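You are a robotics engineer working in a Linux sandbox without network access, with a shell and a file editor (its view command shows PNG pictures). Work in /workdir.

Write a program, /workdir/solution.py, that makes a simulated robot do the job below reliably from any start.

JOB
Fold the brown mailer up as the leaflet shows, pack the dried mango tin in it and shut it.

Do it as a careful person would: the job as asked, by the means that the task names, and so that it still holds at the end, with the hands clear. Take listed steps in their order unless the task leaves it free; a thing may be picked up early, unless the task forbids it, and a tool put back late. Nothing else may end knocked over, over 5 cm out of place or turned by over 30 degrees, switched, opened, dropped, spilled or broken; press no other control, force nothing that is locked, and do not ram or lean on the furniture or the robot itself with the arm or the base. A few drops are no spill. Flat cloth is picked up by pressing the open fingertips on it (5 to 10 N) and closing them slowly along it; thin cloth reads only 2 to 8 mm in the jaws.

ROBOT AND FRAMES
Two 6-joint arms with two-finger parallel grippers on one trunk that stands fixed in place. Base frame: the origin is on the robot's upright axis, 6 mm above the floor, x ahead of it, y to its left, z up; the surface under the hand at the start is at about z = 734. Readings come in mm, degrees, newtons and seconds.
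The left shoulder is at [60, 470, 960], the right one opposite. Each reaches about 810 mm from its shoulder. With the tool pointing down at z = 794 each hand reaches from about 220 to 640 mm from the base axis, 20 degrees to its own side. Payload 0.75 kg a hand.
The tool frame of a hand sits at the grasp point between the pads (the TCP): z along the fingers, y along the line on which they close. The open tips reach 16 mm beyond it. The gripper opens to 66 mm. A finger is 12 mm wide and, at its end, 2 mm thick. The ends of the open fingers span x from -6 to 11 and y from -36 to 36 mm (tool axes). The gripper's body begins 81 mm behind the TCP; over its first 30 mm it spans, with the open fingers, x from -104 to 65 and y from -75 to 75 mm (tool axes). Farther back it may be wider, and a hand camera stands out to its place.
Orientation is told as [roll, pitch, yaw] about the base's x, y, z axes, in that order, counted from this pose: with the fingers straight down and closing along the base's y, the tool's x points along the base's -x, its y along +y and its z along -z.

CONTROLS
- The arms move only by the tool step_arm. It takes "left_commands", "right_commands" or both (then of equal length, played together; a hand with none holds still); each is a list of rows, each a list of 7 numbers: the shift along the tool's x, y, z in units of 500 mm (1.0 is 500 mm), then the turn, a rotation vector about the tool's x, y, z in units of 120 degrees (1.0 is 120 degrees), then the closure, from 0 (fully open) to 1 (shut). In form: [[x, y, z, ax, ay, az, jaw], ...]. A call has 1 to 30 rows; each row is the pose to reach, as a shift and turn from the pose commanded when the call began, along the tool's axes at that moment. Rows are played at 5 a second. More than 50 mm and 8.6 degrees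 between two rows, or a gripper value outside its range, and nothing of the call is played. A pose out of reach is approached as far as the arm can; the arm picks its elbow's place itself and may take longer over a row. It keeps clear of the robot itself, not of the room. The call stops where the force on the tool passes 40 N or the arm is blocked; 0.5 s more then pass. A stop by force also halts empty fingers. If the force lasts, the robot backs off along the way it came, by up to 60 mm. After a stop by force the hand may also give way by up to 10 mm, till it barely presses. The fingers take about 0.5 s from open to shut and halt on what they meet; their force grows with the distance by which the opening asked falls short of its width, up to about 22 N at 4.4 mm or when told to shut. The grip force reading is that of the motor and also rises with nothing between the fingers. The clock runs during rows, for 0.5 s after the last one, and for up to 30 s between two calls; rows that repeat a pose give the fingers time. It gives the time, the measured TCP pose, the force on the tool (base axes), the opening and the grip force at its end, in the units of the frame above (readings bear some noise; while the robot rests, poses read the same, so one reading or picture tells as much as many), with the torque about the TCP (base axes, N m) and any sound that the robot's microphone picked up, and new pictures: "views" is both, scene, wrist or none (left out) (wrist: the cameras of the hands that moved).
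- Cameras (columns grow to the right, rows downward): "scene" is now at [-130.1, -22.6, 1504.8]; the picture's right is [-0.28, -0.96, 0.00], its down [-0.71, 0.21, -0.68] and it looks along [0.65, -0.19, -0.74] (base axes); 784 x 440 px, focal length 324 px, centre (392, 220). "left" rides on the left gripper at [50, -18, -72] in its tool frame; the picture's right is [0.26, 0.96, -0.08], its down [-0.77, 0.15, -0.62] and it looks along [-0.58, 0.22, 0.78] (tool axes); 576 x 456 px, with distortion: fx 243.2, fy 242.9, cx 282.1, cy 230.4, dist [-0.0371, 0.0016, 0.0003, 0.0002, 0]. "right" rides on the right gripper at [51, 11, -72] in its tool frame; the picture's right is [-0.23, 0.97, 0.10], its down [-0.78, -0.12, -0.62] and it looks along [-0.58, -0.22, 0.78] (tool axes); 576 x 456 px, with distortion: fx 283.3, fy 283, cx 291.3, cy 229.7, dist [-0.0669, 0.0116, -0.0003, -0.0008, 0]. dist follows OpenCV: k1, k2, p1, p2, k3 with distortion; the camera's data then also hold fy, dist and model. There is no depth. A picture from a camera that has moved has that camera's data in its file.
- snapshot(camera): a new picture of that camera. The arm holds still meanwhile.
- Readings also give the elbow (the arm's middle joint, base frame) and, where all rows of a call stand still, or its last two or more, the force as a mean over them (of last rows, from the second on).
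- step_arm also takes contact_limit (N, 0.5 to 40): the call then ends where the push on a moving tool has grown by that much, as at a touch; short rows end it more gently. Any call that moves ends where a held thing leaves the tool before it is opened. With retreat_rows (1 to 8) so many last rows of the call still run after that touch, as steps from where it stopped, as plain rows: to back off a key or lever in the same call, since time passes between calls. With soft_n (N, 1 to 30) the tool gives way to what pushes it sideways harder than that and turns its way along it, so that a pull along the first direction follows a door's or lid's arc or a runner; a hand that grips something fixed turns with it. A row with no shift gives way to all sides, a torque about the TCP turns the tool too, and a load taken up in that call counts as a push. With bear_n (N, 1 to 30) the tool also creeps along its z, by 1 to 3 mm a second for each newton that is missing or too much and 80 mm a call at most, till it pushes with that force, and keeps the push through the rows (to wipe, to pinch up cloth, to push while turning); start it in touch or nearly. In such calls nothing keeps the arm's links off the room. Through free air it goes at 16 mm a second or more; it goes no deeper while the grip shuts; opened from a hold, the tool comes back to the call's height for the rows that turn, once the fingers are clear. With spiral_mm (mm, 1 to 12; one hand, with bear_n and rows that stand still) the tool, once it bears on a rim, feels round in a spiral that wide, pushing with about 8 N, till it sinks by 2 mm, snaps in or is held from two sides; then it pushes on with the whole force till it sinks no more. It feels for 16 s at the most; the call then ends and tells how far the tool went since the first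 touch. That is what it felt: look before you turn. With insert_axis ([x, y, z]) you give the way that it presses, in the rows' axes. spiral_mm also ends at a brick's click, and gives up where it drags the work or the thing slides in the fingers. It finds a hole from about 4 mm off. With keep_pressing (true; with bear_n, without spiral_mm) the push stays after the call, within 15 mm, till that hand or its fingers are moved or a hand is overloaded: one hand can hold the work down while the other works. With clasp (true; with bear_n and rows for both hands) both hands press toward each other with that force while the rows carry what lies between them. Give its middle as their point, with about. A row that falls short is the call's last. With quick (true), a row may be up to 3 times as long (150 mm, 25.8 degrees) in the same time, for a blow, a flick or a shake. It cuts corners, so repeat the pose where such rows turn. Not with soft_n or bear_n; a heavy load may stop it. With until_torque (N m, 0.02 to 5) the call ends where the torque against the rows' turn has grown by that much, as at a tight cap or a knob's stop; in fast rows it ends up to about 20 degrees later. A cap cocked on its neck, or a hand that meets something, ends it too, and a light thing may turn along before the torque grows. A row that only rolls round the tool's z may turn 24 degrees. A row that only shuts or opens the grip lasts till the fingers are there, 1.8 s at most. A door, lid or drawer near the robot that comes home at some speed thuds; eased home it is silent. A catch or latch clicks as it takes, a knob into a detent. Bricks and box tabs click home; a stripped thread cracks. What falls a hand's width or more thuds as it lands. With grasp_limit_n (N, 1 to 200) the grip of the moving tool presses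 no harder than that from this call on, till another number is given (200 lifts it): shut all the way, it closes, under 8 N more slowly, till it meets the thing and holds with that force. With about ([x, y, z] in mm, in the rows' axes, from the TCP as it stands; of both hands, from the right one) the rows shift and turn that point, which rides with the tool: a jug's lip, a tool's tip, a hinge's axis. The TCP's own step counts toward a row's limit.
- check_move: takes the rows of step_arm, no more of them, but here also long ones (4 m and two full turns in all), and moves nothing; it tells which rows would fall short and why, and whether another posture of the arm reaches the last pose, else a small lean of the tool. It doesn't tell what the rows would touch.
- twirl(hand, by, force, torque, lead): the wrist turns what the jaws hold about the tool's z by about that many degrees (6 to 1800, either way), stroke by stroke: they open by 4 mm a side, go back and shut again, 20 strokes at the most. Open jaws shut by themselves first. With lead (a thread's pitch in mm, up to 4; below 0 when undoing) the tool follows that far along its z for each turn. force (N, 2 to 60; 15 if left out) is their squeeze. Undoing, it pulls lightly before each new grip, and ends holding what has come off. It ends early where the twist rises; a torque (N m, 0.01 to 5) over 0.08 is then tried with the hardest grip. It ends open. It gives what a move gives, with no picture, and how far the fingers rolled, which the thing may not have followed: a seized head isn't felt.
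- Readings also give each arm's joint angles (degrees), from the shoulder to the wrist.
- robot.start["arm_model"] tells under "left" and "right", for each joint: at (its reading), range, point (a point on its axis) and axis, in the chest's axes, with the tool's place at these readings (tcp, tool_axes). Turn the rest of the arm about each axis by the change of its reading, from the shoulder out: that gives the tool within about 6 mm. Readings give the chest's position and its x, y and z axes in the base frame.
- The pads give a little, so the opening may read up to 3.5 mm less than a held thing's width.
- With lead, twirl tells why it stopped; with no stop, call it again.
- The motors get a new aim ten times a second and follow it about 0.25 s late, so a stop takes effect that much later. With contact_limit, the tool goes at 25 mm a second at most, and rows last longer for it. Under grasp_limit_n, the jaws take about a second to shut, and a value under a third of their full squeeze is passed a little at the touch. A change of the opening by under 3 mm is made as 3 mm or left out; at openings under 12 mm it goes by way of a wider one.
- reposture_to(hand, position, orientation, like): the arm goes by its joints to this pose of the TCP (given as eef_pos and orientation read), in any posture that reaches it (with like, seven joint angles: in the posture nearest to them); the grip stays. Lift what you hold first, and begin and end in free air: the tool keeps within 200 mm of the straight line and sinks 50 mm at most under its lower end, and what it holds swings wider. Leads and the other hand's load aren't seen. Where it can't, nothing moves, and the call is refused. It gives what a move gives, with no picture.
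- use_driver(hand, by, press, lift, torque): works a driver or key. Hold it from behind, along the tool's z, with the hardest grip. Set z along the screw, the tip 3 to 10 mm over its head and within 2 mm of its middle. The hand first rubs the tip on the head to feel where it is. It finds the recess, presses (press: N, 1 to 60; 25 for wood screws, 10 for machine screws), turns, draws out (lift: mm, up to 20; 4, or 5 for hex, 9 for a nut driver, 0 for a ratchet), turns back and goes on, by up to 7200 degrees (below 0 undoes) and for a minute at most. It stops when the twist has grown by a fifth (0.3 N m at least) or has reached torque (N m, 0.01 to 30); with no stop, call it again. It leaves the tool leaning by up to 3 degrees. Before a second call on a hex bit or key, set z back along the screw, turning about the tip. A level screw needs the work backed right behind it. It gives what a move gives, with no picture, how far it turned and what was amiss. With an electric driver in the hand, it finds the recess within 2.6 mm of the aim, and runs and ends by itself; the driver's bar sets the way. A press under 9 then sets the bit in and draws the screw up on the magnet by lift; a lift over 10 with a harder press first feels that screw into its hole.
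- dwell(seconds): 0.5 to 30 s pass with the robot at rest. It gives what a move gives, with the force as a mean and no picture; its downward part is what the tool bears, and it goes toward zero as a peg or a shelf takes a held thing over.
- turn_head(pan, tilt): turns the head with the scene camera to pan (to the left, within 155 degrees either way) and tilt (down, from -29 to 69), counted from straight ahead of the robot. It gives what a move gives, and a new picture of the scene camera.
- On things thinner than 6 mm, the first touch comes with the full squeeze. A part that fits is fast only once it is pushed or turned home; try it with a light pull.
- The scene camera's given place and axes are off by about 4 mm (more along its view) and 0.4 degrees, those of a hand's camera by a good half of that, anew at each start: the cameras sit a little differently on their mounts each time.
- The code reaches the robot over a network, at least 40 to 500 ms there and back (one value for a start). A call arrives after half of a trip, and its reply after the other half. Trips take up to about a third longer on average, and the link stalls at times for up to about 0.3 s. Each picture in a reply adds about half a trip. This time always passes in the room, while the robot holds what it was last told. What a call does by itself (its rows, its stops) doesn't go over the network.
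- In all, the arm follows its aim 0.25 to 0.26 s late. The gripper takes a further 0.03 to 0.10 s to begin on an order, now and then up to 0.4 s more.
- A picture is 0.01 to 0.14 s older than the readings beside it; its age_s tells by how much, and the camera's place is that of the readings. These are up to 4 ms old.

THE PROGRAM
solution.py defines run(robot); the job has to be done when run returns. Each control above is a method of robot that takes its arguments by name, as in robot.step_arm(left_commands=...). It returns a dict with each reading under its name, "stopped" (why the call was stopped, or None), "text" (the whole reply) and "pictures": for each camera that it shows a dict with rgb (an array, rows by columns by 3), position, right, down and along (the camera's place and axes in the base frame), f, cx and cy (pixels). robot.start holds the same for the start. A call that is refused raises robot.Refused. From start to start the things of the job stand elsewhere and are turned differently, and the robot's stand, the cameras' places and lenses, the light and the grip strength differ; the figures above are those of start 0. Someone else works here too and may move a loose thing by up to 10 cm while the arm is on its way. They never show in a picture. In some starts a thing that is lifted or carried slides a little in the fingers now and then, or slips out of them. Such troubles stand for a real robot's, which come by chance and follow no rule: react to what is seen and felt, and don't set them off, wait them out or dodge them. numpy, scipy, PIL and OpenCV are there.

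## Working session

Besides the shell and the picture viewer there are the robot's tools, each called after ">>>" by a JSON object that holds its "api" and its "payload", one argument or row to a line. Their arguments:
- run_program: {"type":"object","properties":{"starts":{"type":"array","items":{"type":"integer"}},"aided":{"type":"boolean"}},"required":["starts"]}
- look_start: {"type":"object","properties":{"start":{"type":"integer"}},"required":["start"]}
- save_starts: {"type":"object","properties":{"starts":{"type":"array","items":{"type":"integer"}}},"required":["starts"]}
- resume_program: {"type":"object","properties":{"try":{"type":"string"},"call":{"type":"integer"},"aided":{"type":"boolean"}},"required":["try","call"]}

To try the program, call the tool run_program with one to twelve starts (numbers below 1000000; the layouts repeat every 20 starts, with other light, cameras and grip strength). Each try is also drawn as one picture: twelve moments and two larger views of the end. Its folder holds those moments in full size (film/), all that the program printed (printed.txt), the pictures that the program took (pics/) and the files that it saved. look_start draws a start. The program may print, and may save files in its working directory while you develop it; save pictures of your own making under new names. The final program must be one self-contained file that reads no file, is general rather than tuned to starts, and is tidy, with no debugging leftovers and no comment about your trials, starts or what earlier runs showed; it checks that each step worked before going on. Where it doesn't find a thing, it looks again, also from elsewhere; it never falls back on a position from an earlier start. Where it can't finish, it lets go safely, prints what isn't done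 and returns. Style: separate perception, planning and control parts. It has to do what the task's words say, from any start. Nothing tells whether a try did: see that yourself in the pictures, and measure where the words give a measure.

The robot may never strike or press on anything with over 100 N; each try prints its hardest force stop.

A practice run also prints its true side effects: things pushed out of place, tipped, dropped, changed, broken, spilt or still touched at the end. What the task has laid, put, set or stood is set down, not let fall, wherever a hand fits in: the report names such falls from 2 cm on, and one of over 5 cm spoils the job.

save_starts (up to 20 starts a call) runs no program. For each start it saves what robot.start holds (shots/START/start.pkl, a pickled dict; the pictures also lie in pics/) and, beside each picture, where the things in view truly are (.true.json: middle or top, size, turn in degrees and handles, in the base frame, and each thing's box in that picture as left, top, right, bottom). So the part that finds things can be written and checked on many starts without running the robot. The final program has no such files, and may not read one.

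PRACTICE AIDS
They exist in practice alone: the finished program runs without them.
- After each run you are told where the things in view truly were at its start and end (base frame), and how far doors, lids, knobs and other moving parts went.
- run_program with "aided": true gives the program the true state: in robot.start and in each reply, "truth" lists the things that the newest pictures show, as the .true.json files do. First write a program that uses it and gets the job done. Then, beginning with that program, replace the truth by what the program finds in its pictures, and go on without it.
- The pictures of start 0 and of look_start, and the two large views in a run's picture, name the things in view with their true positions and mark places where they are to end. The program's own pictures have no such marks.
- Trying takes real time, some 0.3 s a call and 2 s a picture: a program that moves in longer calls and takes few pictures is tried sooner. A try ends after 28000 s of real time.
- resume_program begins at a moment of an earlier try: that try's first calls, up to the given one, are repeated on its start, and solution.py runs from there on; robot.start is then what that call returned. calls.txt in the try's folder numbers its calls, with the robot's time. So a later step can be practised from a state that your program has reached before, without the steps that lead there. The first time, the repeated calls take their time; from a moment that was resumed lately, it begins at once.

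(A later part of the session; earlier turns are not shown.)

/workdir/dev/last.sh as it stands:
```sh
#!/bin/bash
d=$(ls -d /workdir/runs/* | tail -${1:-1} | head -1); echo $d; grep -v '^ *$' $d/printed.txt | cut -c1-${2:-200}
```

>>> {"api": "resume_program", "payload": {
  "try": "055_start0",
  "call": 182,
  "aided": true
}}

```text
start 0: the program ran to its end; ended at 491 s after 11 calls; force stops 0; side effects: mailer left front ear is still touched; mailer left back ear is still touched; mailer flap is still touched; mailer left dust is still touched; picture: runs/056_start0/film.png
truly, at the start (base frame, mm): brown mailer middle [366.0, 130.0, 735.0], turned 48.0 degrees; dried mango tin middle [428.0, -286.0, 751.0], turned -156.0 degrees; brown mailer inside top [363.0, 133.0, 737.0], turned 48.0 degrees; brown mailer right outer wall middle [444.0, 217.0, 735.0], turned to -0.0 degrees (shut 90.0, open 0.0); brown mailer right wall top middle [464.0, 240.0, 735.0], turned to 0.0 degrees (shut 90.0, open 0.0); brown mailer right back ear middle [380.0, 268.0, 735.0], turned to 0.0 degrees (shut 90.0, open 0.0); brown mailer right inner wall middle [484.0, 261.0, 735.0], turned to 0.0 degrees (shut 90.0, open 0.0); brown mailer right front ear middle [501.0, 159.0, 735.0], turned to -0.0 degrees (shut 90.0, open 0.0); brown mailer back wall middle [304.0, 185.0, 735.0], turned to -0.0 degrees (shut 90.0, open 0.0); brown mailer front wall middle [427.0, 75.0, 735.0], turned to 0.0 degrees (shut 90.0, open 0.0); brown mailer right lid wing middle [308.0, 314.0, 735.0], turned to 0.0 degrees (shut 90.0, open 0.0); brown mailer lid middle [243.0, 240.0, 735.0], turned to -0.0 degrees (shut 90.0, open 0.0); brown mailer left front ear middle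 [351.0, -8.0, 735.0], turned to -0.0 degrees (shut 90.0, open 0.0); brown mailer left outer wall middle [287.0, 42.0, 735.0], turned to -0.0 degrees (shut 90.0, open 0.0); brown mailer left back ear middle [230.0, 101.0, 735.0], turned to 0.0 degrees (shut 90.0, open 0.0); brown mailer left inner wall middle [247.0, -2.0, 735.0], turned to 0.0 degrees (shut 90.0, open 0.0)
truly, at the end (base frame, mm): brown mailer middle [378.0, 12.0, 735.0], turned -87.0 degrees; dried mango tin middle [504.0, -368.0, 751.0], turned -156.0 degrees; brown mailer inside top [382.0, 12.0, 737.0], turned -87.0 degrees; brown mailer right inner wall middle [381.0, -52.0, 775.0], turned to 39.2 degrees (shut 90.0, open 0.0); brown mailer right wall top middle [382.0, -77.0, 789.0], turned to 86.3 degrees (shut 90.0, open 0.0); brown mailer right outer wall middle [382.0, -80.0, 762.0], turned to 88.6 degrees (shut 90.0, open 0.0); brown mailer right front ear middle [351.0, -77.0, 760.0], turned to 89.5 degrees (shut 90.0, open 0.0); brown mailer left front ear middle [342.0, 99.0, 760.0], turned to 87.4 degrees (shut 90.0, open 0.0); brown mailer left back ear middle [405.0, 101.0, 760.0], turned to 90.2 degrees (shut 90.0, open 0.0); brown mailer left outer wall middle [372.0, 129.0, 736.0], turned to 1.0 degrees (shut 90.0, open 0.0); brown mailer left wall top middle [371.0, 159.0, 736.0], turned to 0.9 degrees (shut 90.0, open 0.0); brown mailer front wall middle [322.0, 9.0, 762.0], turned to 91.5 degrees (shut 90.0, open 0.0); brown mailer left lid wing middle [445.0, 114.0, 842.0], turned to -1.8 degrees (shut 90.0, open 0.0); brown mailer back wall middle [434.0, 15.0, 762.0], turned to 90.7 degrees (shut 90.0, open 0.0); brown mailer left inner wall middle [369.0, 188.0, 737.0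], turned to 0.2 degrees (shut 90.0, open 0.0); brown mailer right lid wing middle [454.0, -83.0, 843.0], turned to 0.1 degrees (shut 90.0, open 0.0)
truly, parts that move: brown mailer right outer wall turns from 90 (shut) to 0 (open) degrees: -0 at the start, -0 to 90.5 on the way, 88.6 at the end; brown mailer right wall top turns from 90 (shut) to 0 (open) degrees: 0 at the start, 0 to 99.4 on the way, 86.3 at the end; brown mailer right back ear turns from 90 (shut) to 0 (open) degrees: 0 at the start, 0 to 90.5 on the way, 89.5 at the end; brown mailer right inner wall turns from 90 (shut) to 0 (open) degrees: 0 at the start, 0 to 65.5 on the way, 39.2 at the end; brown mailer right front ear turns from 90 (shut) to 0 (open) degrees: -0 at the start, -0 to 90.5 on the way, 89.5 at the end; brown mailer back wall turns from 90 (shut) to 0 (open) degrees: -0 at the start, -0 to 90.8 on the way, 90.7 at the end; brown mailer front wall turns from 90 (shut) to 0 (open) degrees: 0 at the start, 0 to 91.5 on the way, 91.5 at the end; brown mailer right lid wing turns from 90 (shut) to 0 (open) degrees: 0 at the start, 0 to 0.1 on the way, 0.1 at the end
```

```bash
cd /workdir && dev/last.sh 1 200
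```

```text
/workdir/runs/056_start0
   ! 183 stopped in row 3 (right hand): the held thing left the tool; the commanded pose is now the measured one
#183 472s l(-88,13,43)e(0,1,0)w24 F(2,2,6) r(89,-10,27)e(-2,2,3)w22 F(2,-1,0) | [379 12 735 y-87 t0] fr91 fe-88 be-92 fe+90 be+90 o+90 t+99 i+54
#184 475s l(-88,13,42)e(0,1,-1)w24 F(0,1,21) r(91,-11,26)e(-2,1,1)w25 F(-1,0,4) | [379 12 735 y-87 t0] fr92 fe-88 be-92 fe+90 be+90 o+90 t+99 i+54
#185 476s l(-88,13,42)e(0,1,-1)w24 F(-1,0,22) r(91,-11,26)e(-2,1,1)w25 F(-2,1,3) | [379 12 735 y-87 t0] fr92 fe-88 be-92 fe+90 be+90 o+90 t+99 i+54
0.7
#186 478s l(-88,13,42)e(0,1,-1)w24 F(0,2,23) r(89,-12,30)e(-6,0,4)w19 F(-6,1,-5) | [378 12 737 y-87 t1] fr92 fe-89 be-92 o-2 fe+90 be+90 o+89 t+97 i+62
19.5
#187 480s l(-89,13,42)e(0,1,-1)w24 F(3,3,23) r(89,-12,33)e(-8,0,5)w19 F(1,-3,2) | [378 12 739 y-87 t2] fr92 ba91 fe-90 be-93 o-3 fe+90 be+90 o+89 t+97 i+63
19.9
#188 481s l(-89,13,42)e(0,1,-1)w24 F(-1,0,25) r(88,-12,35)e(-8,0,5)w19 F(-5,3,-6) | [378 12 739 y-87 t3] fr92 ba91 fe-90 be-93 o-4 fe+90 be+90 o+89 t+97 i+64
19.9
#189 483s l(-89,13,42)e(0,1,-1)w24 F(-1,1,26) r(88,-12,37)e(-9,0,6)w18 F(-5,3,-8) | [378 12 741 y-87 t3] fr92 ba91 fe-90 be-93 o-4 fe+90 be+90 o+89 t+96 i+65
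19.0
#190 485s l(-88,13,42)e(0,1,-1)w24 F(3,4,25) r(90,-14,27)e(-6,-1,2)w18 F(-3,2,7) | [378 12 735 y-87 t0] fr92 fe-88 be-90 o-3 fe+90 be+90 o+89 t+95 i+66
19.5
#191 487s l(-89,13,42)e(0,1,-1)w24 F(3,4,25) r(90,-13,27)e(-6,-1,3)w18 F(1,-1,17) | [378 12 735 y-87 t0] fr92 fe-87 be-90 o-2 fe+90 be+90 o+89 t+95 i+66
18.6
#193 490s l(-89,13,42)e(0,1,-1)w24 F(4,4,24) r(99,-12,24)e(1,0,-2)w66 F(6,-5,2) | [378 12 735 y-87 t0] fr92 ba91 fe-87 be-90 fe+90 o+89 t+87 i+39
```

```bash
cd /workdir && ls src dev && wc -l src/*.py && cat src/10_base.py src/20_mailer.py src/30_arm.py
```

```text
dev:
base0.py
camu.py
crop.py
ctl0.py
e_back.py
e_side.py
exp0.py
fits.pkl
harness.py
kin0.py
last.sh
lib.py
meanimg.py
mk.sh
model0.py
mont.py
outline.py
st.py
sub.py
survey.py
t1.py
t10.py
t11.py
t12.py
t2.py
t3.py
t4.py
t5.py
t6.py
t7.py
t8.py
t9.py
tr.py
truth.py

src:
10_base.py
20_mailer.py
30_arm.py
40_belief.py
45_find.py
47_eyes.py
50_plan.py
55_choose.py
60_control.py
70_job.py
   73 src/10_base.py
  155 src/20_mailer.py
   91 src/30_arm.py
  315 src/40_belief.py
  201 src/45_find.py
   47 src/47_eyes.py
  166 src/50_plan.py
  181 src/55_choose.py
  171 src/60_control.py
  258 src/70_job.py
 1658 total
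"""Fold the mailer, pack the tin and shut the lid.  Units: mm, degrees, newtons.

Parts: models (mailer, arm), perception, planning, control, and the job itself.
"""
import re
from collections import namedtuple
from copy import copy
from functools import lru_cache
from itertools import product

import cv2
import numpy as np
from scipy.spatial.transform import Rotation

X, Y, Z = np.eye(3)
RAD = np.pi / 180
norm = np.linalg.norm


def sin(angle):
    return np.sin(np.radians(angle))


def cos(angle):
    return np.cos(np.radians(angle))


def atan2(y, x):
    return np.degrees(np.arctan2(y, x))


def acos(value):
    return np.degrees(np.arccos(np.clip(value, -1, 1)))


def wrap(angle, period=360):
    return (angle + period / 2) % period - period / 2


def unit(vector):
    return vector / np.maximum(norm(vector, axis=-1, keepdims=True), 1e-9)


def dot(a, b):
    return (a * b).sum(-1)


def turn(vector):
    """Rotation matrices of rotation vectors."""
    vector = np.asarray(vector, float)
    return Rotation.from_rotvec(vector.reshape(-1, 3) * RAD).as_matrix().reshape(vector.shape + (3,))


def about(axis, angle):
    return turn(np.multiply.outer(angle, axis))


def turn_between(first, second):
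    return Rotation.from_matrix(second @ first.T).as_rotvec() / RAD


def apply(matrix, vector):
    return (matrix @ np.asarray(vector, float)[..., None])[..., 0]


def grid(*axes):
    return np.stack(np.meshgrid(*axes, indexing='ij'), -1).reshape(-1, len(axes)).astype(float)


class Setback(Exception):
    """A step did not go as planned; it may be tried again."""


# ======================================================================================
# Model of the mailer.  Its frame: origin on the table under the middle of the floor,
# u along the front wall, v toward the lid.  Side -1 is at negative u, side +1 opposite.
# ======================================================================================
CARD = 3.0
Panel = namedtuple('Panel', 'parent pivot out outline')


def rectangle(u0, u1, v0, v1):
    return [(u0, v0), (u1, v0), (u1, v1), (u0, v1)]


def mirrored(outline, su=1, sv=1):
    return [(su * u, sv * v) for u, v in outline[::su * sv]]


def cut_pattern():
    """The panels of the flat blank, each with its crease and its outline, parents first."""
    notch = [(0.1, -100), (5.5, -101.5), (9.5, -105.5), (11, -111.3), (87.4, -111.3), (87.4, -56.5)]
    tuck = [(75, 219), (74.6, 246), (72.6, 253.7), (68.7, 259.3), (63, 263.2), (54.5, 266.3)]
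    ear = [(87.4, 59.6), (135.5, 59.6), (139.5, 64), (139.5, 93), (113, 106.5), (87.4, 108.5)]
    wing = [(79.5, 113), (89, 116), (99, 123.5), (107, 132.5), (114.5, 143.5), (123, 159), (123, 197),
            (79.5, 213)]
    inner = [(202, 18.7), (205, 21.2), (205, 39), (202, 41.4), (202, 51.3), (150.7, 54.2)]
    rows = [('floor', None, 0, Y, rectangle(-90.7, 90.7, -56.5, 56.5)),
            ('front', 'floor', 56.5, -Y, notch + mirrored(notch, -1)),
            ('back', 'floor', 56.5, Y, rectangle(-87.4, 87.4, 56.5, 109.5)),
            ('lid', 'back', 109.5, Y, rectangle(-79.5, 79.5, 109.5, 219)),
            ('tuck', 'lid', 219, Y, tuck + mirrored(tuck, -1))]
    for s in (-1, 1):
        rows += [(('front ear', s), 'front', 87.4, s * X, mirrored(ear, s, -1)),
                 (('back ear', s), 'back', 87.4, s * X, mirrored(ear, s)),
                 (('wing', s), 'lid', 79.5, s * X, mirrored(wing, s)),
                 (('outer', s), 'floor', 90.7, s * X, mirrored(rectangle(90.7, 143.8, -57.8, 57.8), s)),
                 (('top', s), ('outer', s), 143.8, s * X, mirrored(rectangle(143.8, 150.7, -53.9, 53.9), s)),
                 (('inner', s), ('top', s), 150.7, s * X, mirrored(mirrored(inner, 1, -1) + inner, s))]
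    index = {row[0]: k for k, row in enumerate(rows)}
    return index, [Panel(index.get(parent), out * reach + Z * CARD / 2, out, np.array(outline, float))
                   for _, parent, reach, out, outline in rows]


PANEL, PANELS = cut_pattern()
N_MAILER = 3 + len(PANELS)
SLOTS = [np.array(mirrored(rectangle(81.2, 85.8, 18.2, 42), su, sv)[::-1]) for su in (-1, 1) for sv in (-1, 1)]
SHEET_ORIGIN, SHEET_SCALE = np.array([-220, -130]), 4


def draw_sheet():
    sheet = np.full((420 * SHEET_SCALE, 440 * SHEET_SCALE), 255, np.uint8)
    for k, outline in [(k, panel.outline) for k, panel in enumerate(PANELS)] + [(255, slot) for slot in SLOTS]:
        cv2.fillPoly(sheet, [np.int32(np.round((outline - SHEET_ORIGIN) * SHEET_SCALE))], k)
    return sheet


SHEET = draw_sheet()


def panel_at(points):
    """Which panel lies at these places of the flat blank (255: none)."""
    cell = np.clip((points[..., :2] - SHEET_ORIGIN) * SHEET_SCALE + .5, 0, np.array(SHEET.shape[::-1]) - 1)
    return SHEET[cell[..., 1].astype(int), cell[..., 0].astype(int)]


def sample_edges(spacing=5):
    """Points along all outlines: their panel, their place on the blank and their outward normal."""
    rows = []
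    for k, outline in [(k, panel.outline) for k, panel in enumerate(PANELS)] + [(0, slot) for slot in SLOTS]:
        for a, b in zip(outline, np.roll(outline, -1, 0)):
            count, (du, dv) = int(norm(b - a) / spacing), unit(b - a)
            rows += [(k, *(a + (b - a) * (i + .5) / count), CARD / 2, dv, -du, 0) for i in range(count)]
    rows = np.array(rows)
    return rows[:, 0].astype(int), rows[:, 1:4], rows[:, 4:]


def sample_faces(spacing=12):
    points = grid(np.arange(-198, 199, spacing), np.arange(-106, 265, spacing), [CARD / 2])
    points = points[panel_at(points) < 255]
    return panel_at(points).astype(int), points


def lineage():
    """[i, k] tells whether the crease of panel k moves panel i."""
    moved = np.eye(len(PANELS), dtype=bool)
    for k, panel in enumerate(PANELS[1:], 1):
        moved[k] |= moved[panel.parent]
    return moved


EDGE_PANEL, EDGE_POINT, EDGE_NORMAL = sample_edges()
FACE_PANEL, FACE_POINT = sample_faces()
MOVED_BY = lineage()
PIVOTS = np.array([panel.pivot for panel in PANELS])
AXES = np.cross([panel.out for panel in PANELS], Z)


def crease(name):
    """Where a crease's angle is kept in a mailer's state."""
    return 3 + PANEL[name]


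class Mailer:
    """The mailer in one state: x, y, table height, yaw, then the angles of all creases."""

    def __init__(self, state):
        self.state = state = np.array(state[:N_MAILER], float)
        self.origin, self.yaw = state[:3], state[3]
        bends = turn(AXES * state[3:, None])
        self.R, self.t = np.empty_like(bends), np.empty_like(PIVOTS)
        self.R[0], self.t[0] = about(Z, self.yaw), self.origin
        for k, panel in enumerate(PANELS[1:], 1):
            self.R[k] = self.R[panel.parent] @ bends[k]
            self.t[k] = self.t[panel.parent] + (self.R[panel.parent] - self.R[k]) @ panel.pivot
        self.axes = self.R[0]

    def __getitem__(self, name):
        return self.state[crease(name)]

    def bent(self, angles):
        state = self.state.copy()
        for name, angle in angles.items():
            state[crease(name)] = angle
        return Mailer(state)

    def placed(self, x, y, yaw):
        return Mailer(np.r_[x, y, self.state[2], yaw, self.state[4:]])

    def unplaced(self):
        return Mailer(np.r_[0, 0, 0, 0, self.state[4:]])

    def locate(self, panels, points):
        """Where places of the flat blank are now."""
        return apply(self.R[panels], points) + self.t[panels]

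    def world(self, points):
        return np.asarray(points, float) @ self.axes.T + self.origin

    def local(self, points):
        return (points - self.origin) @ self.axes

    def surface(self):
        return np.vstack([self.locate(FACE_PANEL, FACE_POINT), self.locate(EDGE_PANEL, EDGE_POINT)[::2]])

    def cast(self, eye, rays):
        """The distance and the panel of the first card that each ray meets."""
        starts = np.einsum('kji,kj->ki', self.R, eye - self.t)[:, None]
        ways = rays @ self.R
        depth = (CARD / 2 - starts[..., 2]) / np.where(abs(ways[..., 2]) < 1e-6, 1e-6, ways[..., 2])
        hit = panel_at(starts + depth[..., None] * ways) == np.arange(len(PANELS))[:, None]
        depth = np.where(hit & (depth > 0), depth, np.inf)
        return depth.min(0), depth.argmin(0)


FLAT = Mailer(np.zeros(N_MAILER))


# ======================================================================================
# Model of the arms
# ======================================================================================
HANDS = ('left', 'right')
OTHER = {'left': 'right', 'right': 'left'}
SIDE = {'left': 1, 'right': -1}
SHOULDER = {hand: np.array([60.1, 470 * SIDE[hand], 959.9]) for hand in HANDS}
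UPPER_ARM, FOREARM, HAND_LENGTH = np.array([60., 0, 300]), 300., 199.7
JOINT_LOW, JOINT_HIGH = np.array([-175, -104, 2, -175, -105, -175]), np.array([175, 70, 178, 175, 126, 175])
TIP = np.array([3.4, 0, 16.5])
OPEN = 66.
DECK = np.array([[[-300, -600, 840], [155, 600, 895]]], float)

Pose = namedtuple('Pose', 'p R gap push', defaults=(0., np.zeros(3)))
Pose.__doc__ = 'A hand: the point between its fingertips, its axes, its opening, the force it exerts.'


class Chain:
    """The links of one arm at the joint angles q."""

    def __init__(self, hand, q):
        s = -SIDE[hand]
        steps = turn([s * q[0] * Z, q[1] * Y, q[2] * Y, s * q[3] * Z, q[4] * Y, s * q[5] * Z])
        frames = [steps[0]]
        for step in steps[1:]:
            frames.append(frames[-1] @ step)
        self.upper, self.fore, self.R = frames[1], frames[2], frames[5]
        self.elbow = SHOULDER[hand] + self.upper @ UPPER_ARM
        self.wrist = self.elbow + self.fore[:, 2] * FOREARM
        self.tcp = self.wrist + self.R[:, 2] * HAND_LENGTH
        self.tip = self.tcp + self.R @ TIP
        self.axes = apply(np.array(frames), [s * Z, Y, Y, s * Z, Y, s * Z])
        joints = np.array([SHOULDER[hand]] * 2 + [self.elbow] + [self.wrist] * 3)
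        self.levers = np.cross(self.axes, self.tip - joints)


def solve_joints(hand, tip, R):
    """Joint angles for fingertip poses, and how far each is from the end of the arm's reach."""
    s, upper, crank = -SIDE[hand], norm(UPPER_ARM), atan2(UPPER_ARM[0], UPPER_ARM[2])
    wrist = tip - R @ (TIP + Z * HAND_LENGTH) - SHOULDER[hand]
    span = norm(wrist, axis=-1)
    waist, slope = atan2(wrist[..., 1], wrist[..., 0]), acos(wrist[..., 2] / span)
    near = acos((upper ** 2 + span ** 2 - FOREARM ** 2) / (2 * upper * span))
    far = acos((FOREARM ** 2 + span ** 2 - upper ** 2) / (2 * FOREARM * span))
    W = np.swapaxes(about(Z, waist) @ about(Y, slope + far), -1, -2) @ R
    q = [s * waist, slope - near - crank, near + far + crank, s * atan2(W[..., 1, 2], W[..., 0, 2]),
         acos(W[..., 2, 2]), s * atan2(W[..., 2, 1], -W[..., 2, 0])]
    return np.stack(q, -1), upper + FOREARM - span


def flipped_wrist(q):
    return wrap(q * [1, 1, 1, 1, -1, 1] + [0, 0, 0, 180, 0, 180])


@lru_cache(maxsize=512)
def hand_boxes(hand, gap):
    """Boxes round a hand, as low and high corners from its fingertips: fingers first, camera last."""
    slices = [(-8, 8, 9, -16, 0), (-15, 12, 16, -32, -16), (-22, 18, 22, -50, -32), (-30, 26, 25, -96, -50)]
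    boxes = [[(x0, min(s * gap / 2, s * (gap / 2 + thick)), z0), (x1, max(s * gap / 2, s * (gap / 2 + thick)), z1)]
             for x0, x1, thick, z0, z1 in slices for s in (-1, 1)]
    eye = -15 * SIDE[hand]
    boxes += [[(-26, -76, -128), (24, 76, -94)], [(-44, -22, -165), (22, 22, -96)],
              [(-32, -32, -250), (30, 32, -160)], [(-108, -23, -158), (-44, 23, -102)],
              [(24, eye - 20, -118), (66, eye + 20, -82)]]
    return np.array(boxes, float)


@lru_cache(maxsize=512)
def hand_points(hand, gap):
    """Points on the outside of a hand, from its fingertips: 32 on the fingers, then the body."""
    rings = [(-5, 5, 2, 0), (-13, 10, 11, -22), (-21, 17, 22, -47), (-30, 26, 25, -73)]
    fingers = [(x, s * (gap / 2 + y), z)
               for x0, x1, thick, z in rings for s in (-1, 1) for x in (x0, x1) for y in (0, thick)]
    body = [grid(*(np.linspace(a, b, int((b - a) / 30) + 2) for a, b in zip(*box)))
            for box in hand_boxes(hand, gap)[8:]]
    return np.vstack([fingers] + body)


def box_distance(points, boxes):
    """The distance from each point to the nearest box; below zero inside."""
    beyond = np.maximum(boxes[:, 0] - points[..., None, :], points[..., None, :] - boxes[:, 1])
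    return (norm(np.maximum(beyond, 0), axis=-1) + np.minimum(beyond.max(-1), 0)).min(-1)


def box_hides(eye, points, boxes):
    """Whether any box lies between the eye and each point."""
    way = (points - eye)[:, None, None] + 1e-9
    cuts = (boxes - eye) / way
    return (np.maximum(cuts.min(2).max(-1), 0) < np.minimum(cuts.max(2).min(-1), 1)).any(1)
```

```bash
cd /workdir && cat src/50_plan.py src/55_choose.py
```

```text
# ======================================================================================
# Planning: the paths of the fingers, in the mailer's own frame
# ======================================================================================
HOLD, FEEL, CREASE_TORQUE = 18., 4., 1.3
HOVER, AJAR = 25., 7.
WALL_RADIUS, EARS_TOUCH = 38., 136.


def attitude(hand, heading=0., lean=0., back=0., spin=0.):
    """Tool axes: leaning to the hand's own side and back toward the robot, then turned by heading."""
    s = SIDE[hand]
    return about(Z, heading) @ about(X, -s * lean) @ about(Y, -back) @ about(Z, -s * spin) * [-1, 1, -1]


def rest_pose(hand):
    return Pose(np.array([270, 370 * SIDE[hand], 975.]), attitude(hand, spin=70), OPEN)


def watch_pose(hand, focus):
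    return Pose(np.array([max(focus[0] - 90, 265), focus[1] + 200 * SIDE[hand], focus[2] + 150]),
                attitude(hand, lean=12, spin=50), OPEN)


def in_world(pose, mailer):
    return Pose(mailer.world(pose.p), mailer.axes @ pose.R, pose.gap, mailer.axes @ pose.push)


def shifted(pose, shift):
    return Pose(pose.p + shift, pose.R, pose.gap)


def tin_grip(hand, place, height, lean):
    """Across the tin's width, leaning along its length."""
    R = attitude(hand, place[2] - 90, lean, spin=90)
    return Pose(np.r_[place[:2], height + 21] + 11 * R[:, 2], R, OPEN)


class Hinge:
    """Polar coordinates round one crease, at some place along it."""

    def __init__(self, mailer, name, along):
        own, panel = mailer.unplaced(), PANELS[PANEL[name]]
        self.centre = own.locate(panel.parent, panel.pivot + along * abs(np.cross(panel.out, Z)))
        self.out, self.up = own.R[panel.parent] @ panel.out, own.R[panel.parent][:, 2]
        self.torque = CREASE_TORQUE * np.ptp(panel.outline @ np.cross(panel.out, Z)[:2])

    def radial(self, angle):
        return cos(angle) * self.out + sin(angle) * self.up

    def at(self, radius, angle, behind=0.):
        return self.centre + radius * self.radial(angle) - behind * self.radial(angle + 90)


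def spatula(hand, out, tip, gap=OPEN, push=np.zeros(3), lean=54, back=0):
    """A hand that leans toward out, with the tip of its lower finger at tip."""
    R = attitude(hand, atan2(out[1], out[0]) - 90 * SIDE[hand], lean, back)
    return Pose(tip - SIDE[hand] * R[:, 1] * gap / 2, R, gap, push)


def prise_paths(hand, name, point, normal, angle, lean, force):
    """Slide along the table against an edge of the flat blank; lift it by friction about a crease; let go."""
    hinge = Hinge(FLAT, name, 0)
    arm = np.r_[point, CARD / 2] - hinge.centre
    lever = arm @ hinge.out

    def pose(beyond, rise, inward=0., upward=0., lean=lean):
        R = about(AXES[PANEL[name]], rise / lever / RAD)
        return spatula(hand, normal, hinge.centre + R @ (arm + beyond * normal), lean=lean,
                       push=R @ (upward * Z - inward * normal))

    arc = angle * RAD * lever
    lift = [pose(-5, 2 * share - 1, force, FEEL * (share - 1)) for share in np.linspace(.2, 1, 6) ** 2]
    lift += [pose(-5 - 2 * share, arc * share, force, hinge.torque / lever * min(4 * share, 1))
             for share in np.linspace(np.sqrt(2.5 / arc), 1, 9) ** 2]
    return [pose(9, 0, 0, -FEEL), pose(-5, -1, force, -FEEL)], lift, [pose(14, arc * .9), pose(16, 22, lean=54)]


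def on_panel(pose, name, mailer):
    """A pose that is given on the flat blank, carried along by one of its panels."""
    own, k = mailer.unplaced(), PANEL[name]
    return Pose(own.locate(k, pose.p), own.R[k] @ pose.R, pose.gap, own.R[k] @ pose.push)


def corner_path(hand, side):
    """Get under a raised front ear, pinch it, turn the front wall up by it, bend it straight and let go."""
    ear = ('front ear', side)
    path = [spatula(hand, -Y, np.array([u * side, v, z]), gap, push) for u, v, z, gap, push in (
        (126, -116, 3, OPEN, 0 * Y), (126, -93, 3, OPEN, Y), (124, -92, 16, 45, Y + 2 * Z), (118, -84, 12, 30, 2 * (Y + Z)))]
    path += [on_panel(spatula(hand, -Y, np.array([114 * side, -88, 0]), gap, push * Z, 90), ear,
                      FLAT.bent({'front': wall, ear: angle}))
             for wall, angle, gap, push in ((36, 5, 0, 3), (55, 0, 0, 4), (50, -50, 0, 0), (38, -15, 40, 0))]
    return path + [spatula(hand, -Y, np.array([114 * side, -128, 26]), 40)]


def chain_path(hand, mailer, angles):
    """Raise the back wall by pushing under the end of the lid, which gives a little at its own crease."""
    hinge, path = Hinge(mailer, 'back', 14), []
    for angle in angles:
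        lid = Hinge(mailer.bent({'back': angle}), 'lid', 14)
        bend = min(.6 * angle, 20)
        path.append(spatula(hand, Y, lid.at(95, bend, 4), AJAR, lid.radial(bend + 90) * hinge.torque / 140))
    path += [fold_path(hand, hinge, radius, 90, 90)[0] for radius in (110, 75, WALL_RADIUS)]
    return [spatula(hand, Y, hinge.at(radius, 0) + 4 * Z, AJAR) for radius in (195, 153)] + path


def wall_pinch(hand, mailer, lean=0):
    """Astride the top of the front wall."""
    top = Hinge(mailer, 'front', -45 * SIDE[hand]).at(54, mailer['front'])
    return Pose(top - 20 * Z, attitude(hand, 90, lean, spin=90), 0)


def ear_path(hand, mailer, ear, last):
    """Come down behind an ear, sweep it far enough round to spring back square, and leave upward."""
    hinge = Hinge(mailer, ear, 76 if ear[0] == 'back ear' else -76)
    out, path = ear[1] * X, []
    for angle in np.linspace(mailer[ear] - 22, last, 12):
        back = np.interp(angle, (30, 120), (0, 15) if ear[0] == 'back ear' else (18, 0))
        tip = np.r_[hinge.at(40, angle, 2 + 4 * abs(cos(angle)))[:2], np.interp(angle, (0, 80, 160), (11, 16, 13))]
        path.append(spatula(hand, out, tip, AJAR, hinge.radial(angle + 90) * hinge.torque / 40, 48, back))
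    return [shifted(path[0], 30 * (Z + out))] + path + [shifted(path[-3], 50 * Z + 10 * out)]


def squaring_path(hand, mailer, side):
    """Press the two folded ears of one side down, a finger on each, which draws both walls upright."""
    path = []
    for share in (0, .3, .6, 1):
        own = mailer.unplaced().bent({wall: mailer[wall] + (92 - mailer[wall]) * share for wall in ('front', 'back')})
        near, far = (own.locate(PANEL[ear, side], [128 * side, 99 * way, CARD / 2])
                     for ear, way in (('front ear', -1), ('back ear', 1)))
        path.append(Pose((near + far) / 2, attitude(hand, atan2(*(far - near)[1::-1]), 8, spin=90),
                         min(norm(far - near) - 2, OPEN), -6 * share * Z))
    return [shifted(path[0], 25 * Z)] + path + [path[-1]._replace(push=-HOLD * Z)]


def side_paths(hand, side):
    """Loosen a prised side; stand it up; roll it over with one finger while the other backs it, and squeeze."""
    hinge, out = Hinge(FLAT, ('outer', side), -12), side * X
    loosen = [spatula(hand, out, hinge.at(radius, 0) + 2 * Z) for radius in (126, 102)]
    loosen += fold_path(hand, hinge, 98, 14, 45, gap=OPEN) + [spatula(hand, out, hinge.at(135, 30))]
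    stand = [spatula(hand, out, hinge.at(radius, 0) + 5 * Z, AJAR) for radius in (135, 100)]
    stand += [fold_path(hand, hinge, radius, angle, angle)[0] for radius, angle in ((90, 20), (82, 45), (78, 68), (70, 88))]
    roll = [spatula(hand, out, hinge.at(height, 90, 1.5), gap, -push * out - down * Z, lean, back)
            for height, gap, lean, back, push, down in (
                (36, 55, 54, 5, 3, 0), (29, 51, 32, 15, 4, 2), (24, 45, 18, 15, 4, 2), (23, 35, 8, 15, 3, 2),
                (20, 20, 3, 15, 2, 2), (18, 8, 0, 15, 1, 2))]
    return loosen, stand, roll + [roll[-1]._replace(gap=0)]


def braced(holder, path, share=.5):
    """The holding hand pushes back against a share of what the working hand pushes along the table."""
    return [holder._replace(push=holder.push - share * pose.push * [1, 1, 0]) for pose in path]


def fold_path(hand, hinge, radius, first, last, count=None, gap=AJAR):
    """Push a flap round its crease, against its spring."""
    return [spatula(hand, hinge.out, hinge.at(radius, angle, 2), gap,
                    hinge.radial(angle + 90) * hinge.torque / radius)
            for angle in np.linspace(first, last, count or int(abs(last - first) / 15) + 2)]


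def overfold_path(hand, hinge, last):
    """Bend a wall far enough inward to spring back upright; toward the end its ears ride up on the side walls."""
    path = fold_path(hand, hinge, WALL_RADIUS, EARS_TOUCH, last, 4)
    return [pose._replace(push=pose.push * load) for pose, load in zip(path, (1, 1.5, 1.8, 1.8))]


# ======================================================================================
# Planning: choosing among poses and places.  A cost of 0 is roomy; one of 100 is tight.
# ======================================================================================
BLANK_MIDDLE = np.array([0, 55., 0])


def lack(distance, margin):
    return np.maximum(margin - distance, 0) ** 2


def thinned(points, spacing=10):
    return points[np.unique(np.round(points / spacing), axis=0, return_index=True)[1]]


def body(hand, pose):
    return hand_points(hand, round(pose.gap)) @ pose.R.T + pose.p


def strain(hand, p, R):
    """The cost of nearing the joints' limits, a straight wrist or a straight arm."""
    q, spare = solve_joints(hand, p, R)
    room = np.minimum(q - JOINT_LOW, JOINT_HIGH - q)
    return lack(room * [1, 3, 1, .5, 1, 1], 15).sum(-1) + lack(abs(q[..., 4]), 18) + lack(spare, 15)


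def crowding(hand, pose, points, margin, fingers=True):
    """The cost of a hand's nearing these points."""
    points = (points - pose.p) @ pose.R
    points = points[(abs(points - [-20, 0, -125]) < np.add([88, 76, 125], margin)).all(1)]
    boxes = hand_boxes(hand, round(pose.gap))[0 if fingers else 8:]
    return lack(box_distance(points, boxes).min(), margin) if len(points) else 0.


def slid(mailer, shift, yaw):
    """The mailer shifted, and turned about the middle of its blank."""
    turned = mailer.placed(0, 0, mailer.yaw + yaw)
    return mailer.placed(*(mailer.world(BLANK_MIDDLE) + shift - turned.world(BLANK_MIDDLE))[:2], turned.yaw)


class Planner:
    def __init__(self, belief):
        self.belief = belief

    def tin_points(self, place=None):
        place = self.belief.tin if place is None else place
        if place is None:
            return np.zeros((0, 3))
        return on_table(place, self.belief.x[2], grid(np.linspace(-.5, .5, 7), [-.5, 0, .5], [0, .5, 1]) * TIN)

    def room(self, hand, pose):
        """The cost of a hand's nearing the table, the robot's deck or the leaflet."""
        points, height, site = body(hand, pose), self.belief.x[2], self.belief.site
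        cost = lack(points[32:, 2].min() - height, 12) + lack(box_distance(points, DECK).min(), 20)
        return cost + (lack(site.from_leaflet(points, height).min(), 25) if site else 0)

    def effort(self, hand, poses):
        return max(strain(hand, pose.p, pose.R) + self.room(hand, pose) for pose in poses)

    def footing(self, mailer):
        """The cost of the mailer's nearing the leaflet or the table's edge."""
        site, rim = self.belief.site, mailer.locate(EDGE_PANEL[::4], EDGE_POINT[::4])
        inland = site.inland(rim)
        return (lack(site.from_leaflet(rim, mailer.origin[2]).min(), 20) + lack(inland, 20).mean() / 20
                + lack(inland[EDGE_PANEL[::4] == 0].min(), 20) / 10)

    def route(self, hand, start, goal, obstacles):
        """Poses between which the arm can swing by its joints from start to goal."""
        lifts = [Z * up + Y * SIDE[hand] * out for up, out in ((0, 0), (45, 0), (20, 70), (100, 20), (160, 100))]
        stops = [shifted(pose, lift) for pose in (start, goal) for lift in lifts]

        @lru_cache(maxsize=None)
        def leg(first, second):
            a, b, total = stops[first], stops[second], 0
            (qa, _), (qb, _) = solve_joints(hand, a.p, a.R), solve_joints(hand, b.p, b.R)
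            for share in np.linspace(0, 1, int(norm(b.p - a.p) / 15 + norm(qb - qa) / 15) + 2)[1:-1]:
                chain = Chain(hand, qa + (qb - qa) * share)
                pose = Pose(chain.tip, chain.R, a.gap + (b.gap - a.gap) * share)
                total += (self.room(hand, pose) + crowding(hand, pose, obstacles, 20) + 1
                          + lack(body(hand, pose)[:, 2].min() - self.belief.x[2], 12))
            return total + strain(hand, b.p, b.R) / 10 * (first != second)

        last = len(lifts)
        way = min(([0, i, last + k, last] for i, k in product(range(last), repeat=2)),
                  key=lambda way: sum(map(leg, way, way[1:])) + 3 * len(set(way)))
        return [stops[k] for k in dict.fromkeys(way)][1:]

    def holder(self, hand, spots, states, other_poses):
        """How to press on one of these spots, clear of the other hand and of the card as it moves."""
        mailer = states[0]
        other = thinned(np.vstack([body(OTHER[hand], in_world(pose, mailer)) for pose in other_poses]))
        card = thinned(np.vstack([state.surface() for state in states] + [self.tin_points()]))
        card = card[card[:, 2] > mailer.origin[2] + 10]

        def cost(pose):
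            pose = in_world(pose, mailer)
            return (self.effort(hand, [pose, shifted(pose, HOVER * Z)]) + crowding(hand, pose, other, 30) / 4
                    + crowding(hand, pose, card, 16) / 2)

        options = [Pose(np.r_[spot, CARD + 1], attitude(hand, -mailer.yaw, lean, back), 0, -HOLD * Z)
                   for spot, lean, back in product(spots, (40, 30, 20, 10, 0), (0, 15))]
        return min(options, key=cost)

    def drag(self, goal):
        """The next stroke that slides the flat blank toward goal: a spot for each hand, and the blank's states."""
        mailer = self.belief.mailer
        shift, yaw = goal.world(BLANK_MIDDLE) - mailer.world(BLANK_MIDDLE), wrap(goal.yaw - mailer.yaw)
        spots = np.vstack([grid([-55, 0, 55], [-30, 30, 83, 135, 195], [CARD + 1]),
                           grid([-117, 117], [-30, 30], [CARD + 1]), grid([-55, 55], [-84], [CARD + 1])])
        apart, options = norm(spots[:, None] - spots, axis=-1), []
        for share, angle in product((1, .5, 0), {np.clip(yaw, -most, most) for most in (110, 80, 50, 25, 0)}):
            states = [slid(mailer, shift * share * t, angle * t) for t in np.linspace(0, 1, 13)]
            cost = max(map(self.footing, states[1:])) - share * norm(shift) - 2 * abs(angle)
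            single = {hand: np.array([self.effort(hand, [drag_pose(hand, state, spot) for state in states[::6]])
                                      + sum(lack(self.belief.site.inland(state.world(spot)), 30) for state in states[::6])
                                      for spot in spots]) for hand in HANDS}
            y = np.array([state.world(spots)[:, 1] for state in states])
            pairs = (single['left'][:, None] + single['right'] + lack((y[:, :, None] - y[:, None]).min(0), 80)
                     + lack(apart, 170) / 50 + abs(apart - 200) / 50)
            left, right = np.unravel_index(pairs.argmin(), pairs.shape)
            options.append((cost + pairs.min(), {'left': spots[left], 'right': spots[right]}, states))
            for hand in HANDS if angle == 0 else ():
                alone = single[hand] + norm(spots - BLANK_MIDDLE, axis=1) / 20
                options.append((cost + alone.min() + 30, {hand: spots[alone.argmin()]}, states))
        return min((option for option in options if norm(option[2][-1].state - mailer.state) > 1),
                   key=lambda option: option[0])[1:]

    def station(self, mailer, yaws, middle, trials):
        """Where the mailer should lie, near one of these yaws, for the hands to take the trial poses."""
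        def cost(x, y, yaw):
            state = centred(x, y, yaw)
            return (self.footing(state) + abs(wrap(yaw - mailer.yaw)) / 3
                    + norm([(x - 370) / 25, y / 15, wrap(yaw, 90) / 4]) ** 2
                    + sum(self.effort(hand, [shifted(in_world(pose, state), dx * X) for dx in (-12, 12)])
                          + lack(self.belief.site.inland(state.world(pose.p)), 30) for hand, pose in trials(state)))

        def centred(x, y, yaw):
            return mailer.placed(*(np.array([x, y]) - mailer.placed(0, 0, yaw).world(middle)[:2]), yaw)

        places = grid(np.arange(270, 460, 20), np.arange(-75, 76, 25), np.add.outer(yaws, [-16, -8, 0, 8, 16]).ravel())
        return centred(*min(places, key=lambda place: cost(*place)))

    def tin_grips(self, places):
        """The ways of holding the tin at each of these places in turn, cheapest first: cost, hand, poses."""
        options = []
        for hand, flip, lean in product(HANDS, (0, 180), (-20, 0, 10, 20, 30)):
            poses = [tin_grip(hand, place + flip * Z, self.belief.x[2], lean) for place in places]
            rolls = [solve_joints(hand, pose.p, pose.R)[0][5] for pose in poses]
            cost = self.effort(hand, poses + [shifted(pose, 70 * Z) for pose in poses])
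            options.append((cost + abs(lean) / 5 + np.abs(rolls).max() / 30 + lack(-np.ptp(rolls), -150), hand, flip, lean))
        return min(options)

    def parking(self, states, trials, box):
        """A place for the tin, out of the way of this work and fit to take it into the box; None if it is there."""
        site, tin, height = self.belief.site, self.belief.tin, self.belief.x[2]
        busy = [slid(a, (b.world(BLANK_MIDDLE) - a.world(BLANK_MIDDLE)) * t, wrap(b.yaw - a.yaw) * r).surface()
                for a, b in zip(states, states[1:]) for t, r in grid(np.linspace(0, 1, 4), np.linspace(0, 1, 7))]
        busy = thinned(np.vstack(busy + [body(hand, pose) for hand, pose in trials]), 25)
        busy = busy[busy[:, 2] < height + 70]

        def cost(place):
            corners = tin_corners(place, height)
            near = box_distance((busy - np.r_[place[:2], height]) @ about(Z, place[2]), TIN_BOX).min()
            return (lack(near, 40) / 4 + lack(site.inland(corners).min(), 45) / 4
                    + lack(site.from_leaflet(corners, height).min(), 30))

        def handling(place):
            return min(self.tin_grips([place, box + flip * Z])[0] for flip in (0, 180))

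        if cost(tin) - lack(site.inland(tin_corners(tin, height)).min(), 45) / 4 + handling(tin) < 60:
            return None
        places = grid(np.arange(230, 620, 25), np.arange(-500, 501, 25), tin[2] + np.arange(-90, 90, 22.5))
        places = places[(site.inland(places) > 40) & (norm((places - box)[:, :2], axis=1) > 220)]
        costs = np.array([cost(place) + norm((place - tin) / [25, 25, 15]) for place in places])
        return places[min(np.argsort(costs)[:40], key=lambda k: costs[k] + handling(places[k])
                          + self.tin_grips([tin, places[k]])[0])]


def drag_pose(hand, mailer, spot):
    return Pose(mailer.world(spot), attitude(hand, lean=35), 0, -12 * Z)
```

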